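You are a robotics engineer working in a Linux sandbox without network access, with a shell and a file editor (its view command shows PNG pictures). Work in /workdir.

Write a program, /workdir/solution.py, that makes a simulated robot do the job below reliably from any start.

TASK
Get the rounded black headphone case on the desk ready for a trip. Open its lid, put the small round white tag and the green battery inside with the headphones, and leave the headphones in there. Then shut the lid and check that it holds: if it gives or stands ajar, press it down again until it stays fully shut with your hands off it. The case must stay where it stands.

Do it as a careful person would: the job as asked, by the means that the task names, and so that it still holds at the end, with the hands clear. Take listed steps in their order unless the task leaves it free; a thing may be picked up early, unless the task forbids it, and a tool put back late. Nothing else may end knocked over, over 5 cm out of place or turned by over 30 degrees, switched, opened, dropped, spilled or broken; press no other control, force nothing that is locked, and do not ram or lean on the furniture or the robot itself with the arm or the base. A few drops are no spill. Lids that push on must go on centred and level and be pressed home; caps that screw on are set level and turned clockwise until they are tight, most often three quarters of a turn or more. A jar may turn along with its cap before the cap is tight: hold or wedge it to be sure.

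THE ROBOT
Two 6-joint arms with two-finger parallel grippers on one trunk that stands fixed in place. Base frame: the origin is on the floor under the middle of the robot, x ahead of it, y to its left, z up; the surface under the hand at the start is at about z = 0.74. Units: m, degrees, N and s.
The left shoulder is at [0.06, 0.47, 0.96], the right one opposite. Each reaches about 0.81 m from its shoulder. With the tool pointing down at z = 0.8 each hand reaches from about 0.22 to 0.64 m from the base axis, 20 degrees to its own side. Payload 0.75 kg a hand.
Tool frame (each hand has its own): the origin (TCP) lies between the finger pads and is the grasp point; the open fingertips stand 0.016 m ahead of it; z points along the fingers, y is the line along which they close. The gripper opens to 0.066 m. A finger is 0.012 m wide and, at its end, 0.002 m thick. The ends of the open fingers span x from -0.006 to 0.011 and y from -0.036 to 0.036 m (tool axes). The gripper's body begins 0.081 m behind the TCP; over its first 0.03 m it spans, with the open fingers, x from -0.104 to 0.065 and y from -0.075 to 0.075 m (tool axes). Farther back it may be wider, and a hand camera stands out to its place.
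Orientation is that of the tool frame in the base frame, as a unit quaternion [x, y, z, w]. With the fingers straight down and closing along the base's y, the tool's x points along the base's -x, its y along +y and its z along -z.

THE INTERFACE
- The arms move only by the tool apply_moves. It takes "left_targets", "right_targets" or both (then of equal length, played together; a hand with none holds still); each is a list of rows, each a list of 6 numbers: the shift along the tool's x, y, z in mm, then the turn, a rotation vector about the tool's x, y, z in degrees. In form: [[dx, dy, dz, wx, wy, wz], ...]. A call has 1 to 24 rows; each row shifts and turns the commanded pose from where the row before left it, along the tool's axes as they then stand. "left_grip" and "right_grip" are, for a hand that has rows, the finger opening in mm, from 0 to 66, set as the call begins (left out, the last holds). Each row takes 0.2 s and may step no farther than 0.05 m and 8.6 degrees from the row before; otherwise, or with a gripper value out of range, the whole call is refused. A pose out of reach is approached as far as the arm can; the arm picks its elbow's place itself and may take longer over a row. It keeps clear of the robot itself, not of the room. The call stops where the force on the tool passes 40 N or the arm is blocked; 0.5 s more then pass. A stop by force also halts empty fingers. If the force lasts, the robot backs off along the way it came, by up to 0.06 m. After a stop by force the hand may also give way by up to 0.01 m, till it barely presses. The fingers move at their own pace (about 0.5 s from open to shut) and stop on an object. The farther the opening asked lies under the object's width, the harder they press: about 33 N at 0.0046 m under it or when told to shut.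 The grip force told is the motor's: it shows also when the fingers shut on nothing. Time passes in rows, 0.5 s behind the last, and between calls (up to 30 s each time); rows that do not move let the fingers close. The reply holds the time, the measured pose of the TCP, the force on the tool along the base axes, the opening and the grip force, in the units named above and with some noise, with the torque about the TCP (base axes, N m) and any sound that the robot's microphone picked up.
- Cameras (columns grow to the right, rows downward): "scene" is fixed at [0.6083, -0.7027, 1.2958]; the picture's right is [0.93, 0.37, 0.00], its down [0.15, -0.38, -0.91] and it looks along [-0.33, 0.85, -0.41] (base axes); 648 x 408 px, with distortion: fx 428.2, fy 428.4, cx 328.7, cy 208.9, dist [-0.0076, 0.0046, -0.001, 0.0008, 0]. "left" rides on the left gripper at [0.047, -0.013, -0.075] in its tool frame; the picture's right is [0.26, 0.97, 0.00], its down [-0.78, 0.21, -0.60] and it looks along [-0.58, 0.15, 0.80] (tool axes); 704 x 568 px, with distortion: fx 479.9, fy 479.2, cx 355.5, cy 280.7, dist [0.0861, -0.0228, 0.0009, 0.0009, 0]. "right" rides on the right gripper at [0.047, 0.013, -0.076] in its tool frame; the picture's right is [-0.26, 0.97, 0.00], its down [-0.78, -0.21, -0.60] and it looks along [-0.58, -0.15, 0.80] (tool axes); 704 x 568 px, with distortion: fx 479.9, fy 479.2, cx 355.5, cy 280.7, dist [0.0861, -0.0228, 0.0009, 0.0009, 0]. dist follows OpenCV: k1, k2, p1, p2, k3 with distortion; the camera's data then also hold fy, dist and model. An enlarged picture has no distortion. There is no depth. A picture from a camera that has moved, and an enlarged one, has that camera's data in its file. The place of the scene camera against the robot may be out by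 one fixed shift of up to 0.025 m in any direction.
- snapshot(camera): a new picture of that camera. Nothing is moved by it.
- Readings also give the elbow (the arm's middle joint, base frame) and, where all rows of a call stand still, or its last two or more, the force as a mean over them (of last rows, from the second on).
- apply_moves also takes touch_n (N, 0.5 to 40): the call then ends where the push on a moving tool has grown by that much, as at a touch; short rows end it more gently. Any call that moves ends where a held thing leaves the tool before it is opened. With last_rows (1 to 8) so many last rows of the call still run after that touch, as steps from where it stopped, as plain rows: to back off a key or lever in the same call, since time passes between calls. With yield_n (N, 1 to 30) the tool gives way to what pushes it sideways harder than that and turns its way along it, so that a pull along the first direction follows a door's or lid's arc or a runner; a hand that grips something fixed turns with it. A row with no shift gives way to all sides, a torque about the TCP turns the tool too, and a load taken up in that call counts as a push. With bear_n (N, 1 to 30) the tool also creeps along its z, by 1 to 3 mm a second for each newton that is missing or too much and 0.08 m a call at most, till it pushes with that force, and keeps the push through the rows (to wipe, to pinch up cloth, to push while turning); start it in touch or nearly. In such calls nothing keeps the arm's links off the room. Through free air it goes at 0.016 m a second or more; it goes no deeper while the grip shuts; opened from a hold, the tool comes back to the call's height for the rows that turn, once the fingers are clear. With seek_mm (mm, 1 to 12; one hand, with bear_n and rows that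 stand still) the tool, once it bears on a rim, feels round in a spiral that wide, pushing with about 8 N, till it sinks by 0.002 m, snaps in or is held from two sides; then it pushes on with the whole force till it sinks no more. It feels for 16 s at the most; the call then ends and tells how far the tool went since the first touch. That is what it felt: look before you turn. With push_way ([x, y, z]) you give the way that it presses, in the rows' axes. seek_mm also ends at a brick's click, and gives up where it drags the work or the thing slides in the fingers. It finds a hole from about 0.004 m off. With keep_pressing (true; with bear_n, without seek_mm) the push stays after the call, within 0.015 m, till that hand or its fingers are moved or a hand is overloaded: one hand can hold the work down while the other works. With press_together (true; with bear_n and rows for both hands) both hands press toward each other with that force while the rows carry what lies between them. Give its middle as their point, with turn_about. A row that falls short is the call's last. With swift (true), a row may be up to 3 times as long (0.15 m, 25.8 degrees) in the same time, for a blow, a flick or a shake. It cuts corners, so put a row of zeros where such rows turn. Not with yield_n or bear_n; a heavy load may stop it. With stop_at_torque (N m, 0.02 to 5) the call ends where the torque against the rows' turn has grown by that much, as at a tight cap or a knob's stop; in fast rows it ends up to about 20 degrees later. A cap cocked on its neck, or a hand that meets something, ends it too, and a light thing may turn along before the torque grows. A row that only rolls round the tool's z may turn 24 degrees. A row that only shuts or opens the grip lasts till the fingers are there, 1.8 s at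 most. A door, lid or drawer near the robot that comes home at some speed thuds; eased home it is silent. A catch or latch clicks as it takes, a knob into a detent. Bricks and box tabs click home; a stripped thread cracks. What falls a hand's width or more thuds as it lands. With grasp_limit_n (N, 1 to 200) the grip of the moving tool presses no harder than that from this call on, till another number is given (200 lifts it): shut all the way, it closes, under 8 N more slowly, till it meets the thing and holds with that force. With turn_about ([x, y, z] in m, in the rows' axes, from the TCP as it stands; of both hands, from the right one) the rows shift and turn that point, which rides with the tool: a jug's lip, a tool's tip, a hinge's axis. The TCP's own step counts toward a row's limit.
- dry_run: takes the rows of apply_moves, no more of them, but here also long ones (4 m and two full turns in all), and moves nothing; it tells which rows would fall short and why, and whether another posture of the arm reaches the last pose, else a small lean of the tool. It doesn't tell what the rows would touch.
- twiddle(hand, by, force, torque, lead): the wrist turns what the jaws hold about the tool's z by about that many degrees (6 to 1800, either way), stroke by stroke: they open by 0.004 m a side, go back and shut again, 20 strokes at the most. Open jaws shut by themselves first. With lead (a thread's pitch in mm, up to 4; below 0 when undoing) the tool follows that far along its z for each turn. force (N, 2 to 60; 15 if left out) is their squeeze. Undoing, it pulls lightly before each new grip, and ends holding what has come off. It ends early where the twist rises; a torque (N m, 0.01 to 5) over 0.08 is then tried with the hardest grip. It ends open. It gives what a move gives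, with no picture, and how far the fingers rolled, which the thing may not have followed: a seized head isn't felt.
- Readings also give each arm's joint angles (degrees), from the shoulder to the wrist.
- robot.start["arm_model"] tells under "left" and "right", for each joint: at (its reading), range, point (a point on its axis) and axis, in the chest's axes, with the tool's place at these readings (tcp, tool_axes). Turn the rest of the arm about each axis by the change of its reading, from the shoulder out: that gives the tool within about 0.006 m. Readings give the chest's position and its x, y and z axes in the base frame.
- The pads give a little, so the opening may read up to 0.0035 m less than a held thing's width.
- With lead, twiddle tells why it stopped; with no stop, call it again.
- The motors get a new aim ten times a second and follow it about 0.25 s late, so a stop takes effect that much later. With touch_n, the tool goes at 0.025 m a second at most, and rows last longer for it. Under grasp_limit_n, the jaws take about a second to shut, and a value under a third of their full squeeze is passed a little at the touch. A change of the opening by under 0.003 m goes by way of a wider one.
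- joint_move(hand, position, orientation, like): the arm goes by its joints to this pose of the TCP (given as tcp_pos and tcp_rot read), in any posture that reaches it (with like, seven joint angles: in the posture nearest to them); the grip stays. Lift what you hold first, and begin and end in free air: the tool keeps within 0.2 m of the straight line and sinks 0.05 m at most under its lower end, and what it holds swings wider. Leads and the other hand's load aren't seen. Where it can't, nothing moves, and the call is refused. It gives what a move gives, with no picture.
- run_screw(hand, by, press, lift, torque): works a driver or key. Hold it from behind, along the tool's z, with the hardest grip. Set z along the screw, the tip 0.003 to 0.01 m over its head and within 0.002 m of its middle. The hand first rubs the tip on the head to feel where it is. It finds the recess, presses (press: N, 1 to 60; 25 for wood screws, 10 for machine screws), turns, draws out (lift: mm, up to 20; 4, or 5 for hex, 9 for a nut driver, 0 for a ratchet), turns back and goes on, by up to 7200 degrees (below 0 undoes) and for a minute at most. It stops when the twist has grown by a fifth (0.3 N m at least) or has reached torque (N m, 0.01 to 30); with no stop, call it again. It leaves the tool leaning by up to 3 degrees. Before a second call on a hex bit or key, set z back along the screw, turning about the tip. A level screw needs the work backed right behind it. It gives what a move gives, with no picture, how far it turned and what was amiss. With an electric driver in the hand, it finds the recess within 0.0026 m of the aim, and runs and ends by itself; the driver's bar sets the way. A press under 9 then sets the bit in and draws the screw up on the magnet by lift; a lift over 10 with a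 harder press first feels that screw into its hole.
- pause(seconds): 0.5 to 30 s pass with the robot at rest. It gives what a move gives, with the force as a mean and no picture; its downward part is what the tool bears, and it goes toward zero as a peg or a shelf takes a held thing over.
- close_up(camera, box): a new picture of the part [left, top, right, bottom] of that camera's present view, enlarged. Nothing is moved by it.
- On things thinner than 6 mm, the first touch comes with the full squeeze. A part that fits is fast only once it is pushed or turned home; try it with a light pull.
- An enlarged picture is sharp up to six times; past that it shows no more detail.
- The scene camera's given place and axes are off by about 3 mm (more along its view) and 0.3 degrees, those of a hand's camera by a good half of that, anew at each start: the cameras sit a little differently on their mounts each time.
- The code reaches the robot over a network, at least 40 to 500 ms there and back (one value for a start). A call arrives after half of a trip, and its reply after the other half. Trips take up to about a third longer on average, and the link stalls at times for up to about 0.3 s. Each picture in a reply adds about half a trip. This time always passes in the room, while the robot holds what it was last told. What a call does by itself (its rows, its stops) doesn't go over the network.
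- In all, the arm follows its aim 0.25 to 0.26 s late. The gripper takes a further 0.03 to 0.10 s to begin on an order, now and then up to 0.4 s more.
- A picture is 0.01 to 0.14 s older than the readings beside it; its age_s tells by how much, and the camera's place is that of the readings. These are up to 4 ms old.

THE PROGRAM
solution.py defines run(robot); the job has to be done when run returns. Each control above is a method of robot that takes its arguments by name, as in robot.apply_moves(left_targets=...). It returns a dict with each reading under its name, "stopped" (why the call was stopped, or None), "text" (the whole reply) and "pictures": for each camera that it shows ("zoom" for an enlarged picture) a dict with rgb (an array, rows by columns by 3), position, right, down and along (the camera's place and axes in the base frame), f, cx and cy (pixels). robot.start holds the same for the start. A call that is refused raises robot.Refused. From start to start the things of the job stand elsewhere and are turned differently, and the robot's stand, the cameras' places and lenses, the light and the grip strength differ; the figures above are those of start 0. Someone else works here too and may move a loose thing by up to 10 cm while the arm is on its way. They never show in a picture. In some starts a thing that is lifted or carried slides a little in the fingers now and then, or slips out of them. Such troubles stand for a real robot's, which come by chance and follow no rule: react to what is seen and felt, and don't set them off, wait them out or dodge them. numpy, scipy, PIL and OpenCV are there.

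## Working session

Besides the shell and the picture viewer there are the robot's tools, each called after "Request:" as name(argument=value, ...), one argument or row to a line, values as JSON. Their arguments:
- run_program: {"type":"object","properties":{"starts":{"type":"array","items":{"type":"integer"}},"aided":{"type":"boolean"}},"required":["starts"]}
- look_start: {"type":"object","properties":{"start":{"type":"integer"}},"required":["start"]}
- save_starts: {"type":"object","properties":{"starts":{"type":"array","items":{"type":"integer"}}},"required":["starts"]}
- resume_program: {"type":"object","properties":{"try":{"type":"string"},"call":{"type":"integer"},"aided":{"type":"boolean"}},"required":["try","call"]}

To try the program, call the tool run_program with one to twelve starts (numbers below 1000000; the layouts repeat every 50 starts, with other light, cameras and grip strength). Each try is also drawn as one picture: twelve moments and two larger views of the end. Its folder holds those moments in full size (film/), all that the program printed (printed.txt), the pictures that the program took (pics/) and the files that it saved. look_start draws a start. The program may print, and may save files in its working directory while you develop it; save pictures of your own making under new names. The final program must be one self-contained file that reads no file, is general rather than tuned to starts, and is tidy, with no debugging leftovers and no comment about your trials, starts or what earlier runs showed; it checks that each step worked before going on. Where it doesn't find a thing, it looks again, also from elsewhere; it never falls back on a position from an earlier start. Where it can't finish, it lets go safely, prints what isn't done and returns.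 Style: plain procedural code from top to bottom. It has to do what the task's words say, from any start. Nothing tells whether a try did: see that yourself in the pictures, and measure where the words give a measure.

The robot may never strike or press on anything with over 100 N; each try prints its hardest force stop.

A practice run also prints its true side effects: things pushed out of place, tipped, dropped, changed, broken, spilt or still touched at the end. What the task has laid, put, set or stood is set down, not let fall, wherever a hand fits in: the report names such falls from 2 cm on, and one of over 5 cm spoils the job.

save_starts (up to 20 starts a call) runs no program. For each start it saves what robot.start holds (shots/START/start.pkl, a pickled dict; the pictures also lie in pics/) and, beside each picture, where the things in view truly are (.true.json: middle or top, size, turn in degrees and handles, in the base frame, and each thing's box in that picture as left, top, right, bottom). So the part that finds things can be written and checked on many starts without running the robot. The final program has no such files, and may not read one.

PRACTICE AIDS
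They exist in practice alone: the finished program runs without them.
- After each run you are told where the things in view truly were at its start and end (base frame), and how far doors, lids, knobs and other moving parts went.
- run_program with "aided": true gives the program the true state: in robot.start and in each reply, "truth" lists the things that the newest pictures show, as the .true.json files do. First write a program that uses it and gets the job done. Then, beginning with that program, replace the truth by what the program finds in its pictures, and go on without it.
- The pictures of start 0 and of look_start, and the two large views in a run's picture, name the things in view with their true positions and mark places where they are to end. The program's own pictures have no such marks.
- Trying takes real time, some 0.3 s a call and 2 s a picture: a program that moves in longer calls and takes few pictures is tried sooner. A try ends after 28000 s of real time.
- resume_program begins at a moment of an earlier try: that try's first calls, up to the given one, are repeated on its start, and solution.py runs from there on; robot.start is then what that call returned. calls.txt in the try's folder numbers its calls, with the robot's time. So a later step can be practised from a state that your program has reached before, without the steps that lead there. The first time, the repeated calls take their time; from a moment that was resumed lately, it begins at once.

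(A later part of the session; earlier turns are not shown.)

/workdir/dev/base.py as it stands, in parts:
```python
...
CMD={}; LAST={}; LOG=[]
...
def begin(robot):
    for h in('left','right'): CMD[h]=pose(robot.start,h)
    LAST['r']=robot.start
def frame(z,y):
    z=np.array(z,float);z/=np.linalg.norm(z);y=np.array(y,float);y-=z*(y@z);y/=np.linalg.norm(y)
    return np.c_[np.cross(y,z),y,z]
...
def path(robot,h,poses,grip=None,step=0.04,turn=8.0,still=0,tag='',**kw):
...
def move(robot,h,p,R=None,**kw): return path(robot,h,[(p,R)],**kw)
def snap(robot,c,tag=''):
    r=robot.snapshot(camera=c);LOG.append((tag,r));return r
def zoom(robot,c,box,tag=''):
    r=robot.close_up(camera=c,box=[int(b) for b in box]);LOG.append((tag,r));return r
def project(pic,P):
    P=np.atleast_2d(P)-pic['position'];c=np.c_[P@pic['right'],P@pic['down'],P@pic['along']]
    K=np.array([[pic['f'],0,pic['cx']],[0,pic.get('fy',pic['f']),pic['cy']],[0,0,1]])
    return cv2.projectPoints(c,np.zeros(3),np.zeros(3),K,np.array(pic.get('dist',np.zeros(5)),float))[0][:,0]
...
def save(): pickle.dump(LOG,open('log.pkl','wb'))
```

```bash
cd /workdir/dev; cat > e2.py <<'E'
def run(robot):
    begin(robot);LOG.append(('start',robot.start))
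    tab=np.array([0.51,-0.147,0.791])
    R1=frame([0,0,-1],[0,1,0])
    move(robot,'right',tab+[-0.08,-0.08,0.20],R1,tag='over')
    a=np.radians(55)
    R1=frame([0,np.cos(a),-np.sin(a)],[1,0,0])
    for d in (0.20,0.12,0.06,0.035):
        move(robot,'right',tab-R1[:,2]*d,R1,tag='side',grip=50)
        r=snap(robot,'right')
        print(project(r['pictures']['right'],tab))
    r=snap(robot,'scene')
    save()
E
cat base.py e2.py > ../solution.py
```

```text
(no output)
```

Request:
run_program(
  starts=[0],
  aided=true,
)

```text
start 0: the program ran to its end; ended at 10 s after 10 calls; force stops 0; side effects: none; picture: runs/005_start0/film.png
truly, at the start (base frame, m): headphone case lid middle [0.511, -0.03, 0.816], turned to -0.0 degrees (shut 0.0, open 115.0); plastic token middle [0.272, 0.057, 0.742], turned -100.0 degrees; rechargeable battery middle [0.323, -0.023, 0.747], turned -52.0 degrees; headphone case middle [0.51, -0.03, 0.763], turned 0.0 degrees
truly, at the end (base frame, m): headphone case lid middle [0.511, -0.03, 0.816], turned to -0.0 degrees (shut 0.0, open 115.0); plastic token middle [0.272, 0.057, 0.742], turned -100.0 degrees; rechargeable battery middle [0.323, -0.023, 0.747], turned -52.0 degrees; headphone case middle [0.51, -0.03, 0.763], turned 0.0 degrees; monitor stand middle [0.733, 0.032, 0.925], turned -89.0 degrees; mouse pad middle [0.47, -0.504, 0.741], turned -93.0 degrees; curved monitor middle [0.715, 0.03, 1.043], turned to 0.0 degrees (shut -3.0, open 14.0); amplifier signal lead middle [0.882, -0.106, 0.744]
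truly, parts that move: headphone case lid turns from 0 (shut) to 115 (open) degrees: -0 at the start, -0 to -0 on the way, -0 at the end; left mouse button slides from 0 (shut) to 1 (open) mm: -0 at the start, -0 to -0 on the way, -0 at the end; monitor input button slides from 0 (shut) to 2 (open) mm: -0 at the start, -0 to -0 on the way, -0 at the end; mouse wheel turns from 0 (shut) to 360 (open) degrees: -0 at the start, -0 to -0 on the way, -0 at the end; monitor power button slides from 0 (shut) to 2 (open) mm: -0 at the start, -0 to -0 on the way, -0 at the end; right mouse button slides from 0 (shut) to 1 (open) mm: -0 at the start, -0 to -0 on the way, -0 at the end; curved monitor turns from -3 (shut) to 14 (open) degrees: 0 at the start, 0 to 0 on the way, 0 at the end; amplifier power switch slides from 0 (shut) to 12 (open) mm: -0 at the start, -0 to -0 on the way, -0 at the end
over right t 1.9 p [ 0.4275 -0.2254  0.9969] err mm [-2.5  1.6  5.9] rot err [ 0.6 -0.2  0. ] F [1.8, 0.6, 5.5] gap 0.066 gf 0.1 q [33.5, 16.4, 0.0, 80.2, 0.4, 83.0, 33.4] stop None ["right joints allow a turn about the tool's z of: [140.0, -200.0]"] []
side right t 5.0 p [ 0.5085 -0.2602  0.9603] err mm [-1.5  1.5  5.5] rot err [ 0.5 -0.4  1. ] F [2.1, 1.5, 5.8] gap 0.0501 gf 0.0 q [11.8, 23.2, 0.0, 84.2, 37.5, 69.5, 88.1] stop None ["right joints allow a turn about the tool's z of: [80.0, -260.0]"] []
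[[362.7236  44.2678]]
side right t 6.6 p [ 0.5103 -0.2147  0.8956] err mm [0.3 1.1 6.3] rot err [ 0.6 -0.2  0.2] F [2.6, 0.6, 5.2] gap 0.0501 gf 0.1 q [17.2, 30.1, 0.0, 86.0, 40.4, 59.2, 86.9] stop None ["right joints allow a turn about the tool's z of: [80.0, -260.0]"] []
[[358.1509  85.3124]]
side right t 8.0 p [ 0.507  -0.1809  0.8439] err mm [-3.   0.5  3.8] rot err [ 0.1  0.5 -0.1] F [-13.0, -6.0, 3.4] gap 0.0501 gf 0.1 q [21.2, 36.5, 0.0, 85.4, 42.6, 52.9, 86.5] stop None ["right joints allow a turn about the tool's z of: [90.0, -260.0]"] []
[[367.8567 132.143 ]]
side right t 9.2 p [ 0.5075 -0.1672  0.8239] err mm [-2.5 -0.1  4.2] rot err [ 0.1  0.5 -0.1] F [-12.8, -7.0, 3.4] gap 0.0501 gf 0.1 q [22.7, 39.5, 0.0, 84.1, 43.6, 50.7, 86.2] stop None ["right joints allow a turn about the tool's z of: [90.0, -260.0]"] []
[[368.6918 164.878 ]]
```

```bash
cd /workdir/dev; cat > mont.py <<'E'
import sys,glob
from PIL import Image,ImageDraw
# usage: mont.py out cols scale files...
out,cols,sc=sys.argv[1],int(sys.argv[2]),float(sys.argv[3]);fs=sys.argv[4:]
ims=[Image.open(f).convert('RGB') for f in fs]
w=int(max(i.size[0] for i in ims)*sc);h=int(max(i.size[1] for i in ims)*sc)
M=Image.new('RGB',(w*cols,h*((len(ims)+cols-1)//cols)))
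for k,(f,i) in enumerate(zip(fs,ims)):
    i=i.resize((int(i.size[0]*sc),int(i.size[1]*sc)),Image.LANCZOS);d=ImageDraw.Draw(i);d.rectangle([0,0,6*len(f[-38:])+4,12],fill=0);d.text((2,0),f[-38:],fill=(255,255,0))
    M.paste(i,((k%cols)*w,(k//cols)*h))
M.save(out)
E
cd ../runs/005_start0/pics; python3 /workdir/dev/mont.py /workdir/pics/m.png 2 1 00[1-9]*right.png 01*right.png
```

```text
(no output)
```

View /workdir/pics/m.png

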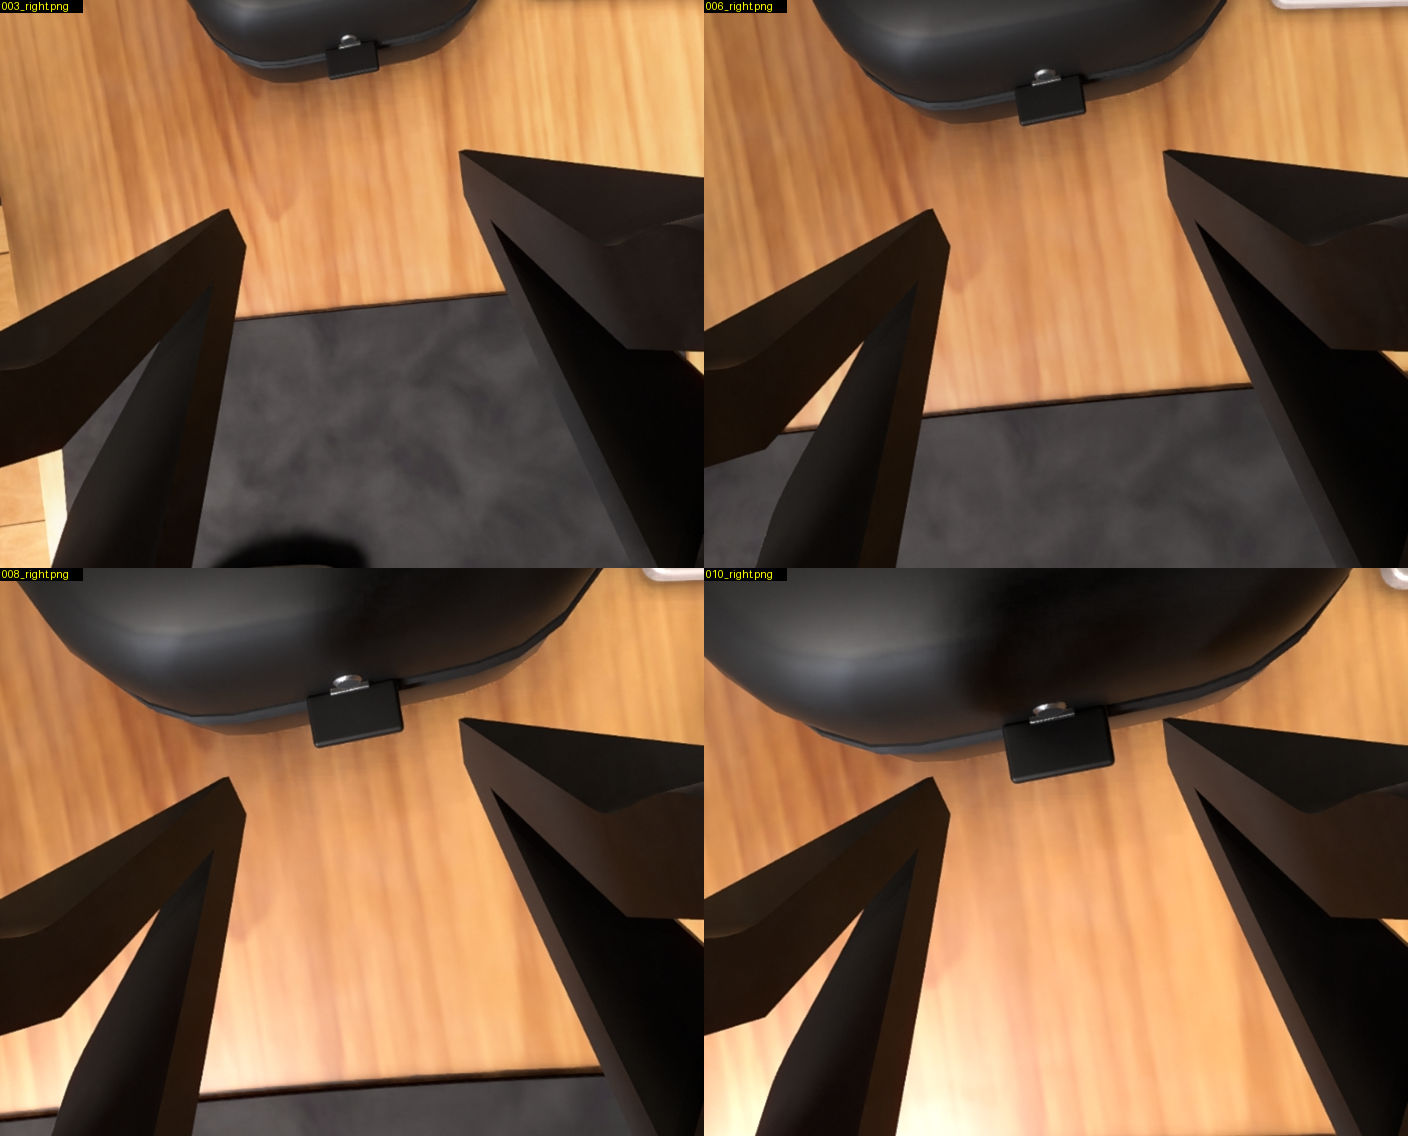

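```bash
cd /workdir/dev; cat > e3.py <<'E'
def tr(robot,c='scene'):
    r=snap(robot,c)
    print('   ',[(t['name'],t['centre'],t.get('now'),t.get('yaw'),t.get('tilt')) for t in r['truth'] if 'head' in t['name'] or 'token' in t['name'] or 'batt' in t['name']])
    return r
def run(robot):
    begin(robot);LOG.append(('start',robot.start))
    tab=np.array([0.51,-0.147,0.791]);piv=np.array([0.51,0.078,0.786])
    R1=frame([0,0,-1],[0,1,0])
    move(robot,'right',tab+[-0.08,-0.08,0.20],R1,tag='over')
    a=np.radians(55)
    R1=frame([0,np.cos(a),-np.sin(a)],[1,0,0])
    g=np.array([0.509,-0.159,0.792])
    move(robot,'right',g-R1[:,2]*0.12,R1,tag='side',grip=50)
    move(robot,'right',g-R1[:,2]*0.02,R1,tag='side',grip=50)
    move(robot,'right',g,R1,tag='side',grip=50,step=0.005)
    tr(robot,'right')
    move(robot,'right',g,R1,tag='grip',grip=0,still=5,grasp_limit_n=25)
    tr(robot,'right')
    c=np.array([0.509,-0.149,0.788]); off=g-c
    last=0
    for th in (2,5,10,20,40,60,80,100,112):
        ps=[]
        for t in np.linspace(last,th,int(np.ceil((th-last)/2))+1)[1:]:
            L=Rot.from_euler('x',-t,degrees=True).as_matrix();G=Rot.from_euler('x',-t*0.35,degrees=True).as_matrix()
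            ps.append((piv+L@(c-piv)+G@off,G@R1))
        last=th
        r=path(robot,'right',ps,tag=f'arc{th}')
        tr(robot,'right')
        if r['stopped']:break
    tr(robot)
    p,R=CMD['right']
    move(robot,'right',p,R,tag='open',grip=60,still=3)
    tr(robot,'right')
    move(robot,'right',p+[0,-0.03,0.04],R,tag='away')
    tr(robot)
    move(robot,'right',[0.47,-0.08,1.0],frame([0,0,-1],[0,1,0]),tag='look')
    r=tr(robot,'right');print(r['truth'])
    tr(robot)
    save()
E
cat base.py e3.py > ../solution.py
```

```text
(no output)
```

Request:
run_program(
  starts=[0],
  aided=true,
)

```text
start 0: the program crashed; ended at 27 s after 26 calls; force stops 0; side effects: case lid is still touched; case lid does not stay where it was left; picture: runs/006_start0/film.png
truly, at the start (base frame, m): headphone case lid middle [0.511, -0.03, 0.816], turned to -0.0 degrees (shut 0.0, open 115.0); plastic token middle [0.272, 0.057, 0.742], turned -100.0 degrees; rechargeable battery middle [0.323, -0.023, 0.747], turned -52.0 degrees; headphone case middle [0.51, -0.03, 0.763], turned 0.0 degrees
truly, at the end (base frame, m): headphone case lid middle [0.506, 0.038, 0.887], turned to 46.1 degrees (shut 0.0, open 115.0); plastic token middle [0.272, 0.057, 0.742], turned -100.0 degrees; headphone case top [0.507, -0.029, 0.752], turned 2.0 degrees; rechargeable battery middle [0.323, -0.023, 0.747], turned -52.0 degrees; travel headphones middle [0.508, -0.021, 0.765], turned 2.0 degrees; headphone case middle [0.507, -0.027, 0.771], turned 2.0 degrees; curved monitor middle [0.715, 0.03, 1.043], turned to 0.0 degrees (shut -3.0, open 14.0); monitor stand middle [0.733, 0.032, 0.925], turned -89.0 degrees; amplifier signal lead middle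 [0.882, -0.106, 0.744]
truly, parts that move: headphone case lid turns from 0 (shut) to 115 (open) degrees: -0 at the start, -0 to 53.5 on the way, 46.1 at the end; left mouse button slides from 0 (shut) to 1 (open) mm: -0 at the start, -0 to -0 on the way, -0 at the end; monitor input button slides from 0 (shut) to 2 (open) mm: -0 at the start, -0 to -0 on the way, -0 at the end; mouse wheel turns from 0 (shut) to 360 (open) degrees: -0 at the start, -0 to -0 on the way, -0 at the end; monitor power button slides from 0 (shut) to 2 (open) mm: -0 at the start, -0 to -0 on the way, -0 at the end; right mouse button slides from 0 (shut) to 1 (open) mm: -0 at the start, -0 to -0 on the way, -0 at the end; curved monitor turns from -3 (shut) to 14 (open) degrees: 0 at the start, 0 to 0 on the way, 0 at the end; amplifier power switch slides from 0 (shut) to 12 (open) mm: -0 at the start, -0 to -0 on the way, -0 at the end
 approached as far as the arm can: row 1 (row 1: the arm is stretched; short by 0.007 m and 1.0 degrees)', "right joints allow a turn about the tool's z of: [40.0, -300.0]"] []
    [('headphone case lid', [0.506, 0.037, 0.891], 53.1, None, None), ('plastic token', [0.272, 0.057, 0.742], None, -100.0, 0), ('rechargeable battery', [0.323, -0.023, 0.747], None, -52.0, 0), ('travel headphones', [0.507, -0.023, 0.758], None, 2.0, 3), ('headphone case', [0.507, -0.03, 0.763], None, 2.0, 0)]
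arc100 right t 25.1 p [ 0.509  -0.0647  0.9711] err mm [   0.  -178.2  -47.1] rot err [16.   0.4 -0.2] F [9.4, 4.5, 4.3] gap 0.0273 gf 22.9 q [37.9, 57.0, 0.0, 15.5, 12.9, 97.5, 130.9] stop None ['right hand out of reach, approached as far as the arm can: row 1 (row 1: the arm is stretched; short by 0.007 m and 1.0 degrees)', "right joints allow a turn about the tool's z of: [40.0, -300.0]"] []
    [('headphone case lid', [0.506, 0.038, 0.887], 46.2, None, None), ('plastic token', [0.272, 0.057, 0.742], None, -100.0, 0), ('rechargeable battery', [0.323, -0.023, 0.747], None, -52.0, 0), ('travel headphones', [0.508, -0.021, 0.765], None, 2.0, 8), ('headphone case', [0.507, -0.027, 0.77], None, 2.0, 5)]
arc112 right t 26.3 p [ 0.509  -0.0648  0.9708] err mm [   0.  -224.5  -34.3] rot err [20.2  0.4 -0.3] F [8.8, 4.4, 3.7] gap 0.0273 gf 23.1 q [37.9, 57.0, 0.0, 15.7, 12.9, 97.5, 130.9] stop None ['right hand out of reach, approached as far as the arm can: row 1 (row 1: the arm is stretched; short by 0.008 m and 1.0 degrees)', "right joints allow a turn about the tool's z of: [40.0, -300.0]"] []
    [('headphone case lid', [0.506, 0.038, 0.887], 46.1, None, None), ('plastic token', [0.272, 0.057, 0.742], None, -100.0, 0), ('rechargeable battery', [0.323, -0.023, 0.747], None, -52.0, 0), ('travel headphones', [0.508, -0.021, 0.765], None, 2.0, 8), ('headphone case', [0.507, -0.027, 0.771], None, 2.0, 5)]
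Traceback (most recent call last):
  File "solution.py", line 76, in run
    tr(robot)
    ~~^^^^^^^
  File "solution.py", line 49, in tr
    print('   ',[(t['name'],t['centre'],t.get('now'),t.get('yaw'),t.get('tilt')) for t in r['truth'] if 'head' in t['name'] or 'token' in t['name'] or 'batt' in t['name']])
                            ~^^^^^^^^^^
KeyError: 'centre'
```

```bash
cd /workdir/runs/006_start0; cut -c1-420 printed.txt | head -40; cd pics;  python3 /workdir/dev/mont.py /workdir/pics/m.png 4 0.7 $(ls *.png | tail -n +4); cd /workdir; python3 -c "
import pickle;d=pickle.load(open('shots/0/start.pkl','rb'));print(d['arm_model']['right'])"
```

```text
over right t 1.9 p [ 0.4275 -0.2256  0.9964] err mm [-2.5  1.4  5.4] rot err [0.3 0.  0. ] F [-0.1, -0.7, 4.2] gap 0.066 gf 0.1 q [33.5, 16.6, 0.0, 79.9, 0.3, 83.3, 33.4] stop None ["right joints allow a turn about the tool's z of: [140.0, -200.0]"] []
side right t 5.0 p [ 0.5075 -0.2252  0.8967] err mm [-1.5  2.6  6.4] rot err [ 0.2 -0.6  0.8] F [1.4, 1.8, 5.8] gap 0.0501 gf 0.0 q [16.1, 29.0, 0.0, 87.5, 40.1, 59.6, 85.3] stop None ["right joints allow a turn about the tool's z of: [90.0, -260.0]"] []
side right t 6.3 p [ 0.5058 -0.1707  0.8121] err mm [-3.2 -0.2  3.7] rot err [0.3 0.5 0.1] F [-13.3, -6.6, 5.0] gap 0.0501 gf 0.1 q [22.4, 40.4, 0.0, 85.2, 44.9, 49.6, 83.9] stop None ["right joints allow a turn about the tool's z of: [90.0, -260.0]"] []
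side right t 7.8 p [ 0.5066 -0.1594  0.7957] err mm [-2.4 -0.4  3.7] rot err [ 0.3  0.4 -0. ] F [-12.9, -6.8, 7.3] gap 0.0501 gf 0.0 q [23.5, 43.1, 0.0, 83.7, 45.7, 48.0, 83.6] stop None ["right joints allow a turn about the tool's z of: [90.0, -260.0]"] []
    [('headphone case lid', [0.511, -0.03, 0.816], -0.0, None, None), ('plastic token', [0.272, 0.057, 0.742], None, -100.0, 0), ('rechargeable battery', [0.323, -0.023, 0.747], None, -52.0, 0), ('headphone case', [0.51, -0.03, 0.763], None, 0.0, 0)]
grip right t 10.9 p [ 0.508  -0.1584  0.7957] err mm [-1.   0.6  3.7] rot err [0.3 0.2 0.1] F [-12.3, -6.4, 4.3] gap 0.0277 gf 22.4 q [23.6, 43.3, 0.0, 83.3, 45.7, 48.0, 83.7] stop None ["right joints allow a turn about the tool's z of: [90.0, -260.0]"] []
    [('headphone case lid', [0.511, -0.03, 0.816], -0.0, None, None), ('plastic token', [0.272, 0.057, 0.742], None, -100.0, 0), ('rechargeable battery', [0.323, -0.023, 0.747], None, -52.0, 0), ('headphone case', [0.51, -0.03, 0.763], None, 0.0, 0)]
arc2 right t 12.1 p [ 0.5079 -0.1585  0.7956] err mm [-1.1  0.2 -4.4] rot err [ 0.6  0.6 -0.4] F [1.9, 0.0, -1.6] gap 0.0277 gf 22.5 q [23.7, 43.3, 0.0, 83.2, 45.1, 48.0, 84.8] stop None ["right joints allow a turn about the tool's z of: [90.0, -260.0]"] []
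    [('headphone case lid', [0.511, -0.03, 0.816], -0.0, None, None), ('plastic token', [0.272, 0.057, 0.742], None, -100.0, 0), ('rechargeable battery', [0.323, -0.023, 0.747], None, -52.0, 0), ('headphone case', [0.51, -0.03, 0.763], None, 0.0, 0)]
arc5 right t 13.5 p [ 0.5059 -0.1601  0.7961] err mm [ -3.1  -2.3 -16. ] rot err [-0.3  1.6 -0.5] F [1.5, 1.0, -8.4] gap 0.0274 gf 23.4 q [24.1, 43.1, 0.0, 82.6, 42.0, 49.0, 88.3] stop None ["right joints allow a turn about the tool's z of: [80.0, -260.0]"] []
    [('headphone case lid', [0.509, -0.032, 0.816], 0.1, None, None), ('plastic token', [0.272, 0.057, 0.742], None, -100.0, 0), ('rechargeable battery', [0.323, -0.023, 0.747], None, -52.0, 0), ('headphone case', [0.507, -0.032, 0.763], None, 0.0, 0)]
arc10 right t 15.3 p [ 0.5037 -0.1595  0.8085] err mm [ -5.3  -4.6 -23.5] rot err [-0.8  2.6 -0.5] F [3.5, 0.9, -10.6] gap 0.0274 gf 22.8 q [24.8, 41.9, 0.0, 81.1, 37.8, 51.5, 93.4] stop None ["right joints allow a turn about the tool's z of: [80.0, -260.0]"] []
    [('headphone case lid', [0.506, -0.03, 0.821], 0.6, None, None), ('plastic token', [0.272, 0.057, 0.742], None, -100.0, 0), ('rechargeable battery', [0.323, -0.023, 0.747], None, -52.0, 0), ('headphone case', [0.504, -0.032, 0.768], None, 0.0, 3)]
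arc20 right t 17.3 p [ 0.5043 -0.149   0.8464] err mm [ -4.7  -4.9 -24.3] rot err [-0.6  2.6 -0.6] F [0.5, 0.1, -10.0] gap 0.0274 gf 23.1 q [26.9, 39.3, 0.0, 76.6, 30.6, 56.9, 102.8] stop None ["right joints allow a turn about the tool's z of: [70.0, -270.0]"] []
    [('headphone case lid', [0.503, -0.018, 0.839], 12.7, None, None), ('plastic token', [0.272, 0.057, 0.742], None, -100.0, 0), ('rechargeable battery', [0.323, -0.023, 0.747], None, -52.0, 0), ('headphone case', [0.503, -0.027, 0.764], None, 1.0, 1)]
arc40 right t 20.3 p [ 0.508  -0.104   0.9383] err mm [-1.  -0.7 -1.4] rot err [ 0.1  0.5 -0.2] F [-21.3, -12.8, -4.7] gap 0.0274 gf 23.0 q [33.2, 39.9, 0.0, 55.4, 18.6, 73.9, 119.9] stop None ["right joints allow a turn about the tool's z of: [50.0, -290.0]"] []
    [('headphone case lid', [0.504, 0.015, 0.879], 38.7, None, None), ('plastic token', [0.272, 0.057, 0.742], None, -100.0, 0), ('rechargeable battery', [0.323, -0.023, 0.747], None, -52.0, 0), ('travel headphones', [0.505, -0.018, 0.759], None, 2.0, 2), ('headphone case', [0.505, -0.025, 0.765], None, 2.0, 1)]
arc60 right t 22.7 p [ 0.5088 -0.0633  0.9787] err mm [ -0.2 -21.6 -12.2] rot err [ 2.8 -0.2 -0.1] F [-9.9, -7.4, -2.9] gap 0.0273 gf 22.6 q [37.9, 56.4, 0.0, 15.3, 13.1, 97.3, 130.9] stop None ['right hand out of reach, approached as far as the arm can: row 7 (row 7: the arm is stretched; short by 0.003 m and 0.0 degrees)', "right joints allow a turn about the tool's z of: [40.0, -300.0]"] []
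    [('headphone case lid', [0.506, 0.037, 0.891], 53.1, None, None), ('plastic token', [0.272, 0.057, 0.742], None, -100.0, 0), ('rechargeable battery', [0.323, -0.023, 0.747], None, -52.0, 0), ('travel headphones', [0.508, -0.023, 0.758], None, 2.0, 3), ('headphone case', [0.507, -0.029, 0.763], None, 2.0, 0)]
arc80 right t 23.9 p [ 0.5087 -0.0636  0.9777] err mm [ -0.3 -97.2 -40.4] rot err [ 9.5 -0.2  0.1] F [-7.7, -7.9, -1.6] gap 0.0273 gf 22.9 q [37.9, 56.7, 0.0, 15.0, 13.0, 97.7, 130.8] stop None ['right hand out of reach, approached as far as the arm can: row 1 (row 1: the arm is stretched; short by 0.007 m and 1.0 degrees)', "right joints allow a turn about the tool's z of: [40.0, -300.0]"] []
    [('headphone case lid', [0.506, 0.037, 0.891], 53.1, None, None), ('plastic token', [0.272, 0.057, 0.742], None, -100.0, 0), ('rechargeable battery', [0.323, -0.023, 0.747], None, -52.0, 0), ('travel headphones', [0.507, -0.023, 0.758], None, 2.0, 3), ('headphone case', [0.507, -0.03, 0.763], None, 2.0, 0)]
arc100 right t 25.1 p [ 0.509  -0.0647  0.9711] err mm [   0.  -178.2  -47.1] rot err [16.   0.4 -0.2] F [9.4, 4.5, 4.3] gap 0.0273 gf 22.9 q [37.9, 57.0, 0.0, 15.5, 12.9, 97.5, 130.9] stop None ['right hand out of reach, approached as far as the arm can: row 1 (row 1: the arm is stretched; short by 0.007 m and 1.0 degrees)', "right joints allow a turn about the tool's z of: [40.0, -300.0]"] []
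    [('headphone case lid', [0.506, 0.038, 0.887], 46.2, None, None), ('plastic token', [0.272, 0.057, 0.742], None, -100.0, 0), ('rechargeable battery', [0.323, -0.023, 0.747], None, -52.0, 0), ('travel headphones', [0.508, -0.021, 0.765], None, 2.0, 8), ('headphone case', [0.507, -0.027, 0.77], None, 2.0, 5)]
arc112 right t 26.3 p [ 0.509  -0.0648  0.9708] err mm [   0.  -224.5  -34.3] rot err [20.2  0.4 -0.3] F [8.8, 4.4, 3.7] gap 0.0273 gf 23.1 q [37.9, 57.0, 0.0, 15.7, 12.9, 97.5, 130.9] stop None ['right hand out of reach, approached as far as the arm can: row 1 (row 1: the arm is stretched; short by 0.008 m and 1.0 degrees)', "right joints allow a turn about the tool's z of: [40.0, -300.0]"] []
    [('headphone case lid', [0.506, 0.038, 0.887], 46.1, None, None), ('plastic token', [0.272, 0.057, 0.742], None, -100.0, 0), ('rechargeable battery', [0.323, -0.023, 0.747], None, -52.0, 0), ('travel headphones', [0.508, -0.021, 0.765], None, 2.0, 8), ('headphone case', [0.507, -0.027, 0.771], None, 2.0, 5)]
Traceback (most recent call last):
  File "solution.py", line 76, in run
    tr(robot)
    ~~^^^^^^^
  File "solution.py", line 49, in tr
    print('   ',[(t['name'],t['centre'],t.get('now'),t.get('yaw'),t.get('tilt')) for t in r['truth'] if 'head' in t['name'] or 'token' in t['name'] or 'batt' in t['name']])
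                            ~^^^^^^^^^^
KeyError: 'centre'
{'at': [59.88, 12.12, 0.0, 64.47, 0.01, 103.91, 59.88], 'range': [[-175.0, 175.0], [-104.0, 70.0], [0.0, 0.0], [2.0, 178.0], [-175.0, 175.0], [-105.0, 126.0], [-175.0, 175.0]], 'point': [[0.06, -0.47, -0.048], [0.06, -0.47, 0.0], [0.06, -0.47, 0.0], [0.1208, -0.3652, 0.2808], [0.2184, -0.1969, 0.3272], [0.2673, -0.1127, 0.3504], [0.2668, -0.1135, 0.2456]], 'axis': [[0.0, 0.0, 1.0], [-0.865, 0.5018, 0.0], [0.0, 0.0, 0.0], [-0.865, 0.5018, 0.0], [0.4881, 0.8414, 0.2319], [-0.865, 0.5018, 0.0002], [-0.0046, -0.0074, -1.0]], 'slides': [False, False, False, False, False, False, False], 'tcp': [0.2664, -0.1142, 0.1506], 'tool_axes': [[-1.0, 0.0007, 0.0038], [0.0007, 1.0, -0.0074], [-0.0038, -0.0074, -1.0]]}
```

View /workdir/pics/m.png

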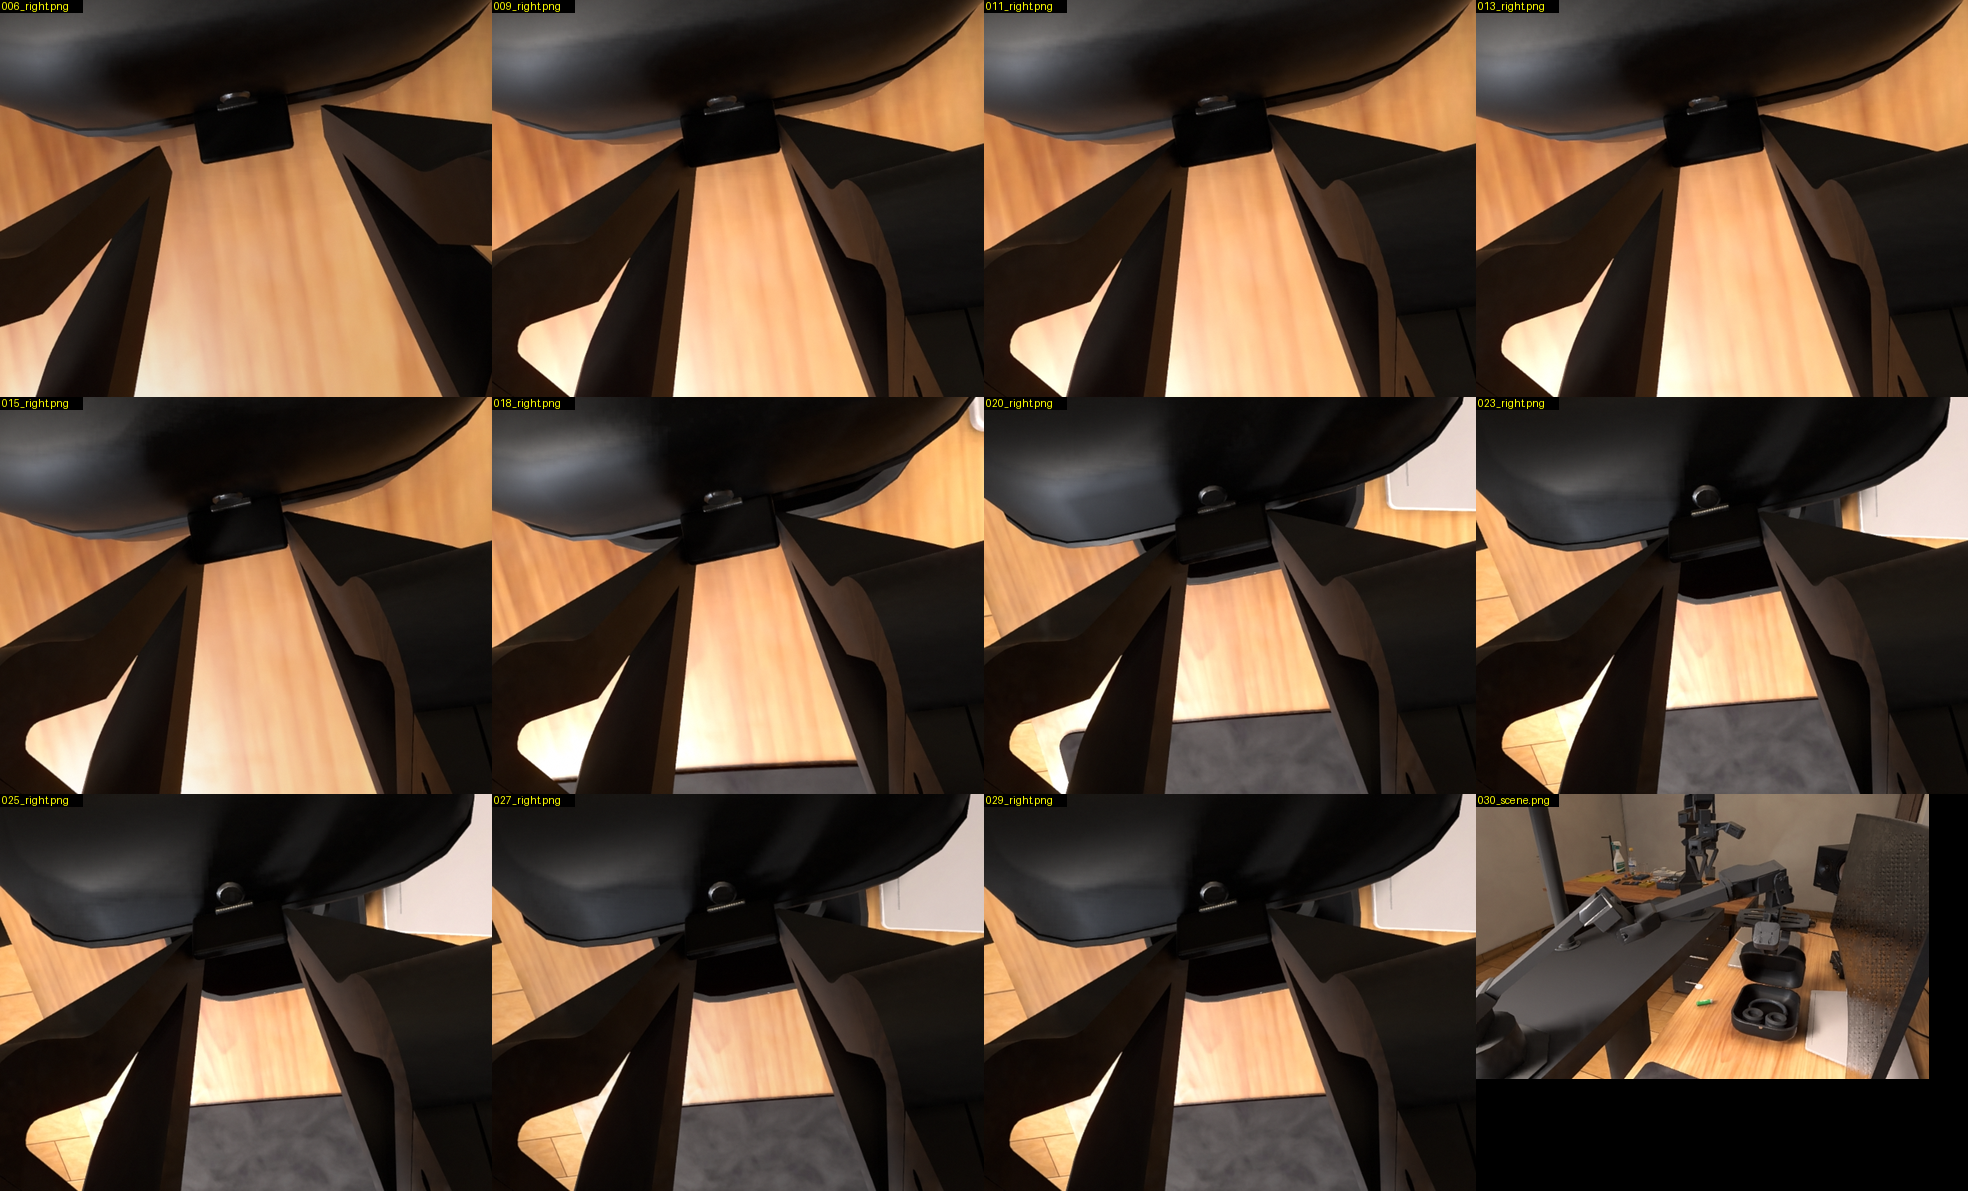

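```bash
cd /workdir/dev; cat ../runs/006_start0/calls.txt | tr '\n' ';'; cat >> base.py <<'E'
def tr(robot,c='scene'):
    r=snap(robot,c)
    print('   ',[(t['name'][-9:],t.get('centre'),t.get('now'),t.get('yaw'),t.get('tilt')) for t in r.get('truth',[]) if 'head' in t['name'] or 'token' in t['name'] or 'batt' in t['name']])
    return r
E
cat > e4.py <<'E'
def run(robot):
    begin(robot);LOG.append(('start',robot.start))
    r=tr(robot);print(r['truth'])
    u=project(r['pictures']['scene'],[0.51,-0.03,0.80])[0]
    zoom(robot,'scene',[u[0]-80,u[1]-60,u[0]+100,u[1]+50])
    p,R=CMD['right']
    move(robot,'right',p,R,tag='open',grip=60,still=3)
    tr(robot);tr(robot,'right')
    r=robot.pause(seconds=2);print(r['text'])
    tr(robot);tr(robot,'right')
    move(robot,'right',p+[0,-0.05,0.02],R,tag='away')
    r=tr(robot)
    zoom(robot,'scene',[u[0]-80,u[1]-60,u[0]+100,u[1]+50])
    save()
E
cat base.py e4.py > ../solution.py
```

```text
1 1.9 s apply_moves;2 5.0 s apply_moves;3 6.3 s apply_moves;4 7.8 s apply_moves;5 8.1 s snapshot;6 10.9 s apply_moves;7 11.1 s snapshot;8 12.1 s apply_moves;9 12.3 s snapshot;10 13.5 s apply_moves;11 13.7 s snapshot;12 15.3 s apply_moves;13 15.5 s snapshot;14 17.3 s apply_moves;15 17.5 s snapshot;16 20.3 s apply_moves;17 20.5 s snapshot;18 22.7 s apply_moves;19 22.9 s snapshot;20 23.9 s apply_moves;21 24.1 s snapshot;22 25.1 s apply_moves;23 25.3 s snapshot;24 26.3 s apply_moves;25 26.5 s snapshot;26 26.8 s snapshot;
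```

Request:
resume_program(
  try="runs/006_start0",
  call=18,
  aided=true,
)

```text
start 0: the program ran to its end; ended at 30 s after 11 calls; force stops 0; side effects: none; picture: runs/007_start0/film.png
truly, at the start (base frame, m): headphone case lid middle [0.511, -0.03, 0.816], turned to -0.0 degrees (shut 0.0, open 115.0); plastic token middle [0.272, 0.057, 0.742], turned -100.0 degrees; rechargeable battery middle [0.323, -0.023, 0.747], turned -52.0 degrees; headphone case middle [0.51, -0.03, 0.763], turned 0.0 degrees
truly, at the end (base frame, m): headphone case lid middle [0.507, -0.029, 0.816], turned to -0.0 degrees (shut 0.0, open 115.0); plastic token middle [0.272, 0.057, 0.742], turned -100.0 degrees; rechargeable battery middle [0.323, -0.023, 0.747], turned -52.0 degrees; headphone case middle [0.506, -0.029, 0.763], turned 2.0 degrees; curved monitor middle [0.715, 0.03, 1.043], turned to 0.0 degrees (shut -3.0, open 14.0); monitor stand middle [0.733, 0.032, 0.925], turned -89.0 degrees; left mouse button middle [0.429, -0.452, 0.768], slid to -0.0 (shut 0.0, open 0.001); computer mouse middle [0.402, -0.466, 0.76], turned -89.0 degrees; drum machine lead middle [0.658, -0.461, 0.752]; amplifier signal lead middle [0.882, -0.106, 0.744]
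truly, parts that move: headphone case lid turns from 0 (shut) to 115 (open) degrees: -0 at the start, -0 to 53 on the way, -0 at the end; left mouse button slides from 0 (shut) to 1 (open) mm: -0 at the start, -0 to -0 on the way, -0 at the end; monitor input button slides from 0 (shut) to 2 (open) mm: -0 at the start, -0 to -0 on the way, -0 at the end; mouse wheel turns from 0 (shut) to 360 (open) degrees: -0 at the start, -0 to -0 on the way, -0 at the end; monitor power button slides from 0 (shut) to 2 (open) mm: -0 at the start, -0 to -0 on the way, -0 at the end; right mouse button slides from 0 (shut) to 1 (open) mm: -0 at the start, -0 to -0 on the way, -0 at the end; curved monitor turns from -3 (shut) to 14 (open) degrees: 0 at the start, 0 to 0 on the way, 0 at the end; amplifier power switch slides from 0 (shut) to 12 (open) mm: -0 at the start, -0 to -0 on the way, -0 at the end
None, 2.0, None), ('e battery', [0.323, -0.023, 0.747], None, -52.0, 0), ('eadphones', [0.507, -0.022, 0.758], None, 2.0, 3), ('hone case', [0.506, -0.029, 0.763], None, 2.0, 0)]
    [(' case lid', [0.507, -0.029, 0.816], -0.0, None, None), ('tic token', [0.272, 0.057, 0.742], None, -100.0, 0), ('hone case', None, None, 2.0, None), ('e battery', [0.323, -0.023, 0.747], None, -52.0, 0), ('eadphones', [0.507, -0.022, 0.758], None, 2.0, 3), ('hone case', [0.506, -0.029, 0.763], None, 2.0, 0)]
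time_s: 28.0
left_tcp_pos: [0.2721, 0.1009, 1.1099]
left_tcp_rot: [0.0, 1.0, 0.006, -0.004]
left_force: [-0.7, -0.1, -1.7]
left_mean force: [-0.53, 0.7, -0.37]
left_wrist_torque: [-0.05, -0.06, 0.03]
left_finger_gap: 0.0659
left_gripper_force: 0.1
left_joint angles: [60.0, 15.8, 0.0, 59.3, 0.2, 105.8, 60.0]
left_elbow: [0.1281, 0.3505, 1.2315]
right_tcp_pos: [0.509, -0.0646, 0.9788]
right_tcp_rot: [0.7, 0.699, 0.104, -0.101]
right_force: [-8.0, -5.7, -1.4]
right_mean force: [-9.14, -7.8, -0.89]
right_wrist_torque: [0.29, -0.2, -0.01]
right_finger_gap: 0.0595
right_gripper_force: 0.3
right_joint angles: [37.9, 56.0, 0.0, 16.2, 13.0, 97.0, 130.7]
right_elbow: [0.2825, -0.2984, 1.0792]
chest position: [-0.0001, 0.0001, 0.96]
chest axes: [[1.0, 0.0, 0.0], [0.0, 1.0, 0.0], [0.0, 0.0, 1.0]]
    [(' case lid', [0.507, -0.029, 0.816], -0.0, None, None), ('tic token', [0.272, 0.057, 0.742], None, -100.0, 0), ('hone case', None, None, 2.0, None), ('e battery', [0.323, -0.023, 0.747], None, -52.0, 0), ('eadphones', [0.507, -0.022, 0.758], None, 2.0, 3), ('hone case', [0.506, -0.029, 0.763], None, 2.0, 0)]
    [(' case lid', [0.507, -0.029, 0.816], -0.0, None, None), ('tic token', [0.272, 0.057, 0.742], None, -100.0, 0), ('hone case', None, None, 2.0, None), ('e battery', [0.323, -0.023, 0.747], None, -52.0, 0), ('eadphones', [0.507, -0.022, 0.758], None, 2.0, 3), ('hone case', [0.506, -0.029, 0.763], None, 2.0, 0)]
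away right t 29.8 p [ 0.5072 -0.1145  0.9734] err mm [ -1.7  -0.3 -24.8] rot err [-2.2  2.4  0.1] F [8.1, 5.8, -2.8] gap 0.0595 gf 0.1 q [33.9, 43.2, 0.0, 41.4, 13.4, 88.9, 124.8] stop None ["right joints allow a turn about the tool's z of: [50.0, -300.0]"] []
    [(' case lid', [0.507, -0.029, 0.816], -0.0, None, None), ('tic token', [0.272, 0.057, 0.742], None, -100.0, 0), ('hone case', None, None, 2.0, None), ('e battery', [0.323, -0.023, 0.747], None, -52.0, 0), ('eadphones', [0.507, -0.022, 0.758], None, 2.0, 3), ('hone case', [0.506, -0.029, 0.763], None, 2.0, 0)]
```

```bash
cd /workdir/runs/007_start0; cut -c1-2500 printed.txt | head -5; ls pics; cd pics;  python3 /workdir/dev/mont.py /workdir/pics/m.png 2 1.4 $(ls *zoom.png)
```

```text
    [(' case lid', [0.506, 0.037, 0.891], 52.6, None, None), ('tic token', [0.272, 0.057, 0.742], None, -100.0, 0), ('hone case', None, None, 2.0, None), ('e battery', [0.323, -0.023, 0.747], None, -52.0, 0), ('eadphones', [0.507, -0.022, 0.758], None, 2.0, 2), ('hone case', [0.506, -0.029, 0.763], None, 2.0, 0)]
[{'name': 'headphone case lid', 'centre': [0.506, 0.037, 0.891], 'handles': [[0.508, -0.053, 0.968]], 'moves': 'turns', 'axis': [-1.0, -0.03, 0.01], 'pivot': [0.502, 0.08, 0.787], 'now': 52.6, 'shut_open': [0.0, 115.0]}, {'name': 'plastic token', 'centre': [0.272, 0.057, 0.742], 'size': [0.027, 0.027, 0.005], 'yaw': -100.0, 'tilt': 0, 'foot_top_z': [0.74, 0.745]}, {'name': 'headphone case', 'top': [0.506, -0.029, 0.744], 'size': [0.136, 0.184], 'yaw': 2.0}, {'name': 'rechargeable battery', 'centre': [0.323, -0.023, 0.747], 'size': [0.014, 0.05, 0.014], 'yaw': -52.0, 'tilt': 0, 'foot_top_z': [0.74, 0.754]}, {'name': 'travel headphones', 'centre': [0.507, -0.022, 0.758], 'size': [0.116, 0.148, 0.029], 'yaw': 2.0, 'tilt':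 2, 'foot_top_z': [0.74, 0.776]}, {'name': 'headphone case', 'centre': [0.506, -0.029, 0.763], 'size': [0.165, 0.215, 0.046], 'yaw': 2.0, 'tilt': 0, 'foot_top_z': [0.74, 0.787]}, {'name': 'curved monitor', 'centre': [0.715, 0.03, 1.043], 'handles': [[0.723, 0.03, 1.249]], 'moves': 'turns', 'axis': [-0.01, 1.0, 0.0], 'pivot': [0.714, 0.03, 1.046], 'now': 0.0, 'shut_open': [-3.0, 14.0]}, {'name': 'monitor stand', 'centre': [0.733, 0.032, 0.925], 'size': [0.38, 0.234, 0.37], 'yaw': -89.0, 'tilt': 0, 'foot_top_z': [0.74, 1.11]}, {'name': 'monitor input button', 'centre': [0.674, -0.376, 0.845], 'handles': [[0.673, -0.376, 0.846]], 'moves': 'slides', 'axis': [0.99, -0.13, -0.05], 'now': -0.0, 'shut_open': [0.0, 0.002]}, {'name': 'monitor power button', 'centre': [0.67, -0.406, 0.846], 'handles': [[0.669, -0.406, 0.846]], 'moves': 'slides', 'axis': [0.99, -0.13, -0.05], 'now': -0.0, 'shut_open': [0.0, 0.002]}, {'name': 'amplifier signal lead', 'centre': [0.882, -0.106, 0.744], 'corners': [[0.928, 0.368, 0.743], [0.774, 0.391, 0.76], [0.737, -0.513, 0.742], [0.883, -0.522, 0.743]], 'top_z': 0.76}, {'name': 'left mouse button', 'centre': [0.429, -0.452, 0.768], 'handles': [[0.434, -0.447, 0.768]], 'moves': 'slides', 'axis': [0.0, 0.0, -1.0], 'now': -0.0, 'shut_open': [0.0, 0.001]}]
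open right t 24.7 p [ 0.5091 -0.0648  0.9789] err mm [ 0.2 -0.6  0.7] rot err [-0.2 -0.1  0.1] F [-9.9, -8.1, -1.3] gap 0.0595 gf 0.1 q [37.8, 55.9, 0.0, 16.4, 13.0, 97.0, 130.7] stop None ["right joints allow a turn about the tool's z of: [40.0, -300.0]", 'heard: click'] []
    [(' case lid', [0.507, -0.029, 0.816], -0.0, None, None), ('tic token', [0.272, 0.057, 0.742], None, -100.0, 0), ('hone case', None, None, 2.0, None), ('e battery', [0.323, -0.023, 0.747], None, -52.0, 0), ('eadphones', [0.507, -0.022, 0.758], None, 2.0, 3), ('hone case', [0.506, -0.029, 0.763], None, 2.0, 0)]
    [(' case lid', [0.507, -0.029, 0.816], -0.0, None, None), ('tic token', [0.272, 0.057, 0.742], None, -100.0, 0), ('hone case', None, None, 2.0, None), ('e battery', [0.323, -0.023, 0.747], None, -52.0, 0), ('eadphones', [0.507, -0.022, 0.758], None, 2.0, 3), ('hone case', [0.506, -0.029, 0.763], None, 2.0, 0)]
024_scene.json
024_scene.png
025_zoom.json
025_zoom.png
027_scene.json
027_scene.png
028_right.json
028_right.png
030_scene.json
030_scene.png
031_right.json
031_right.png
033_scene.json
033_scene.png
034_zoom.json
034_zoom.png
```

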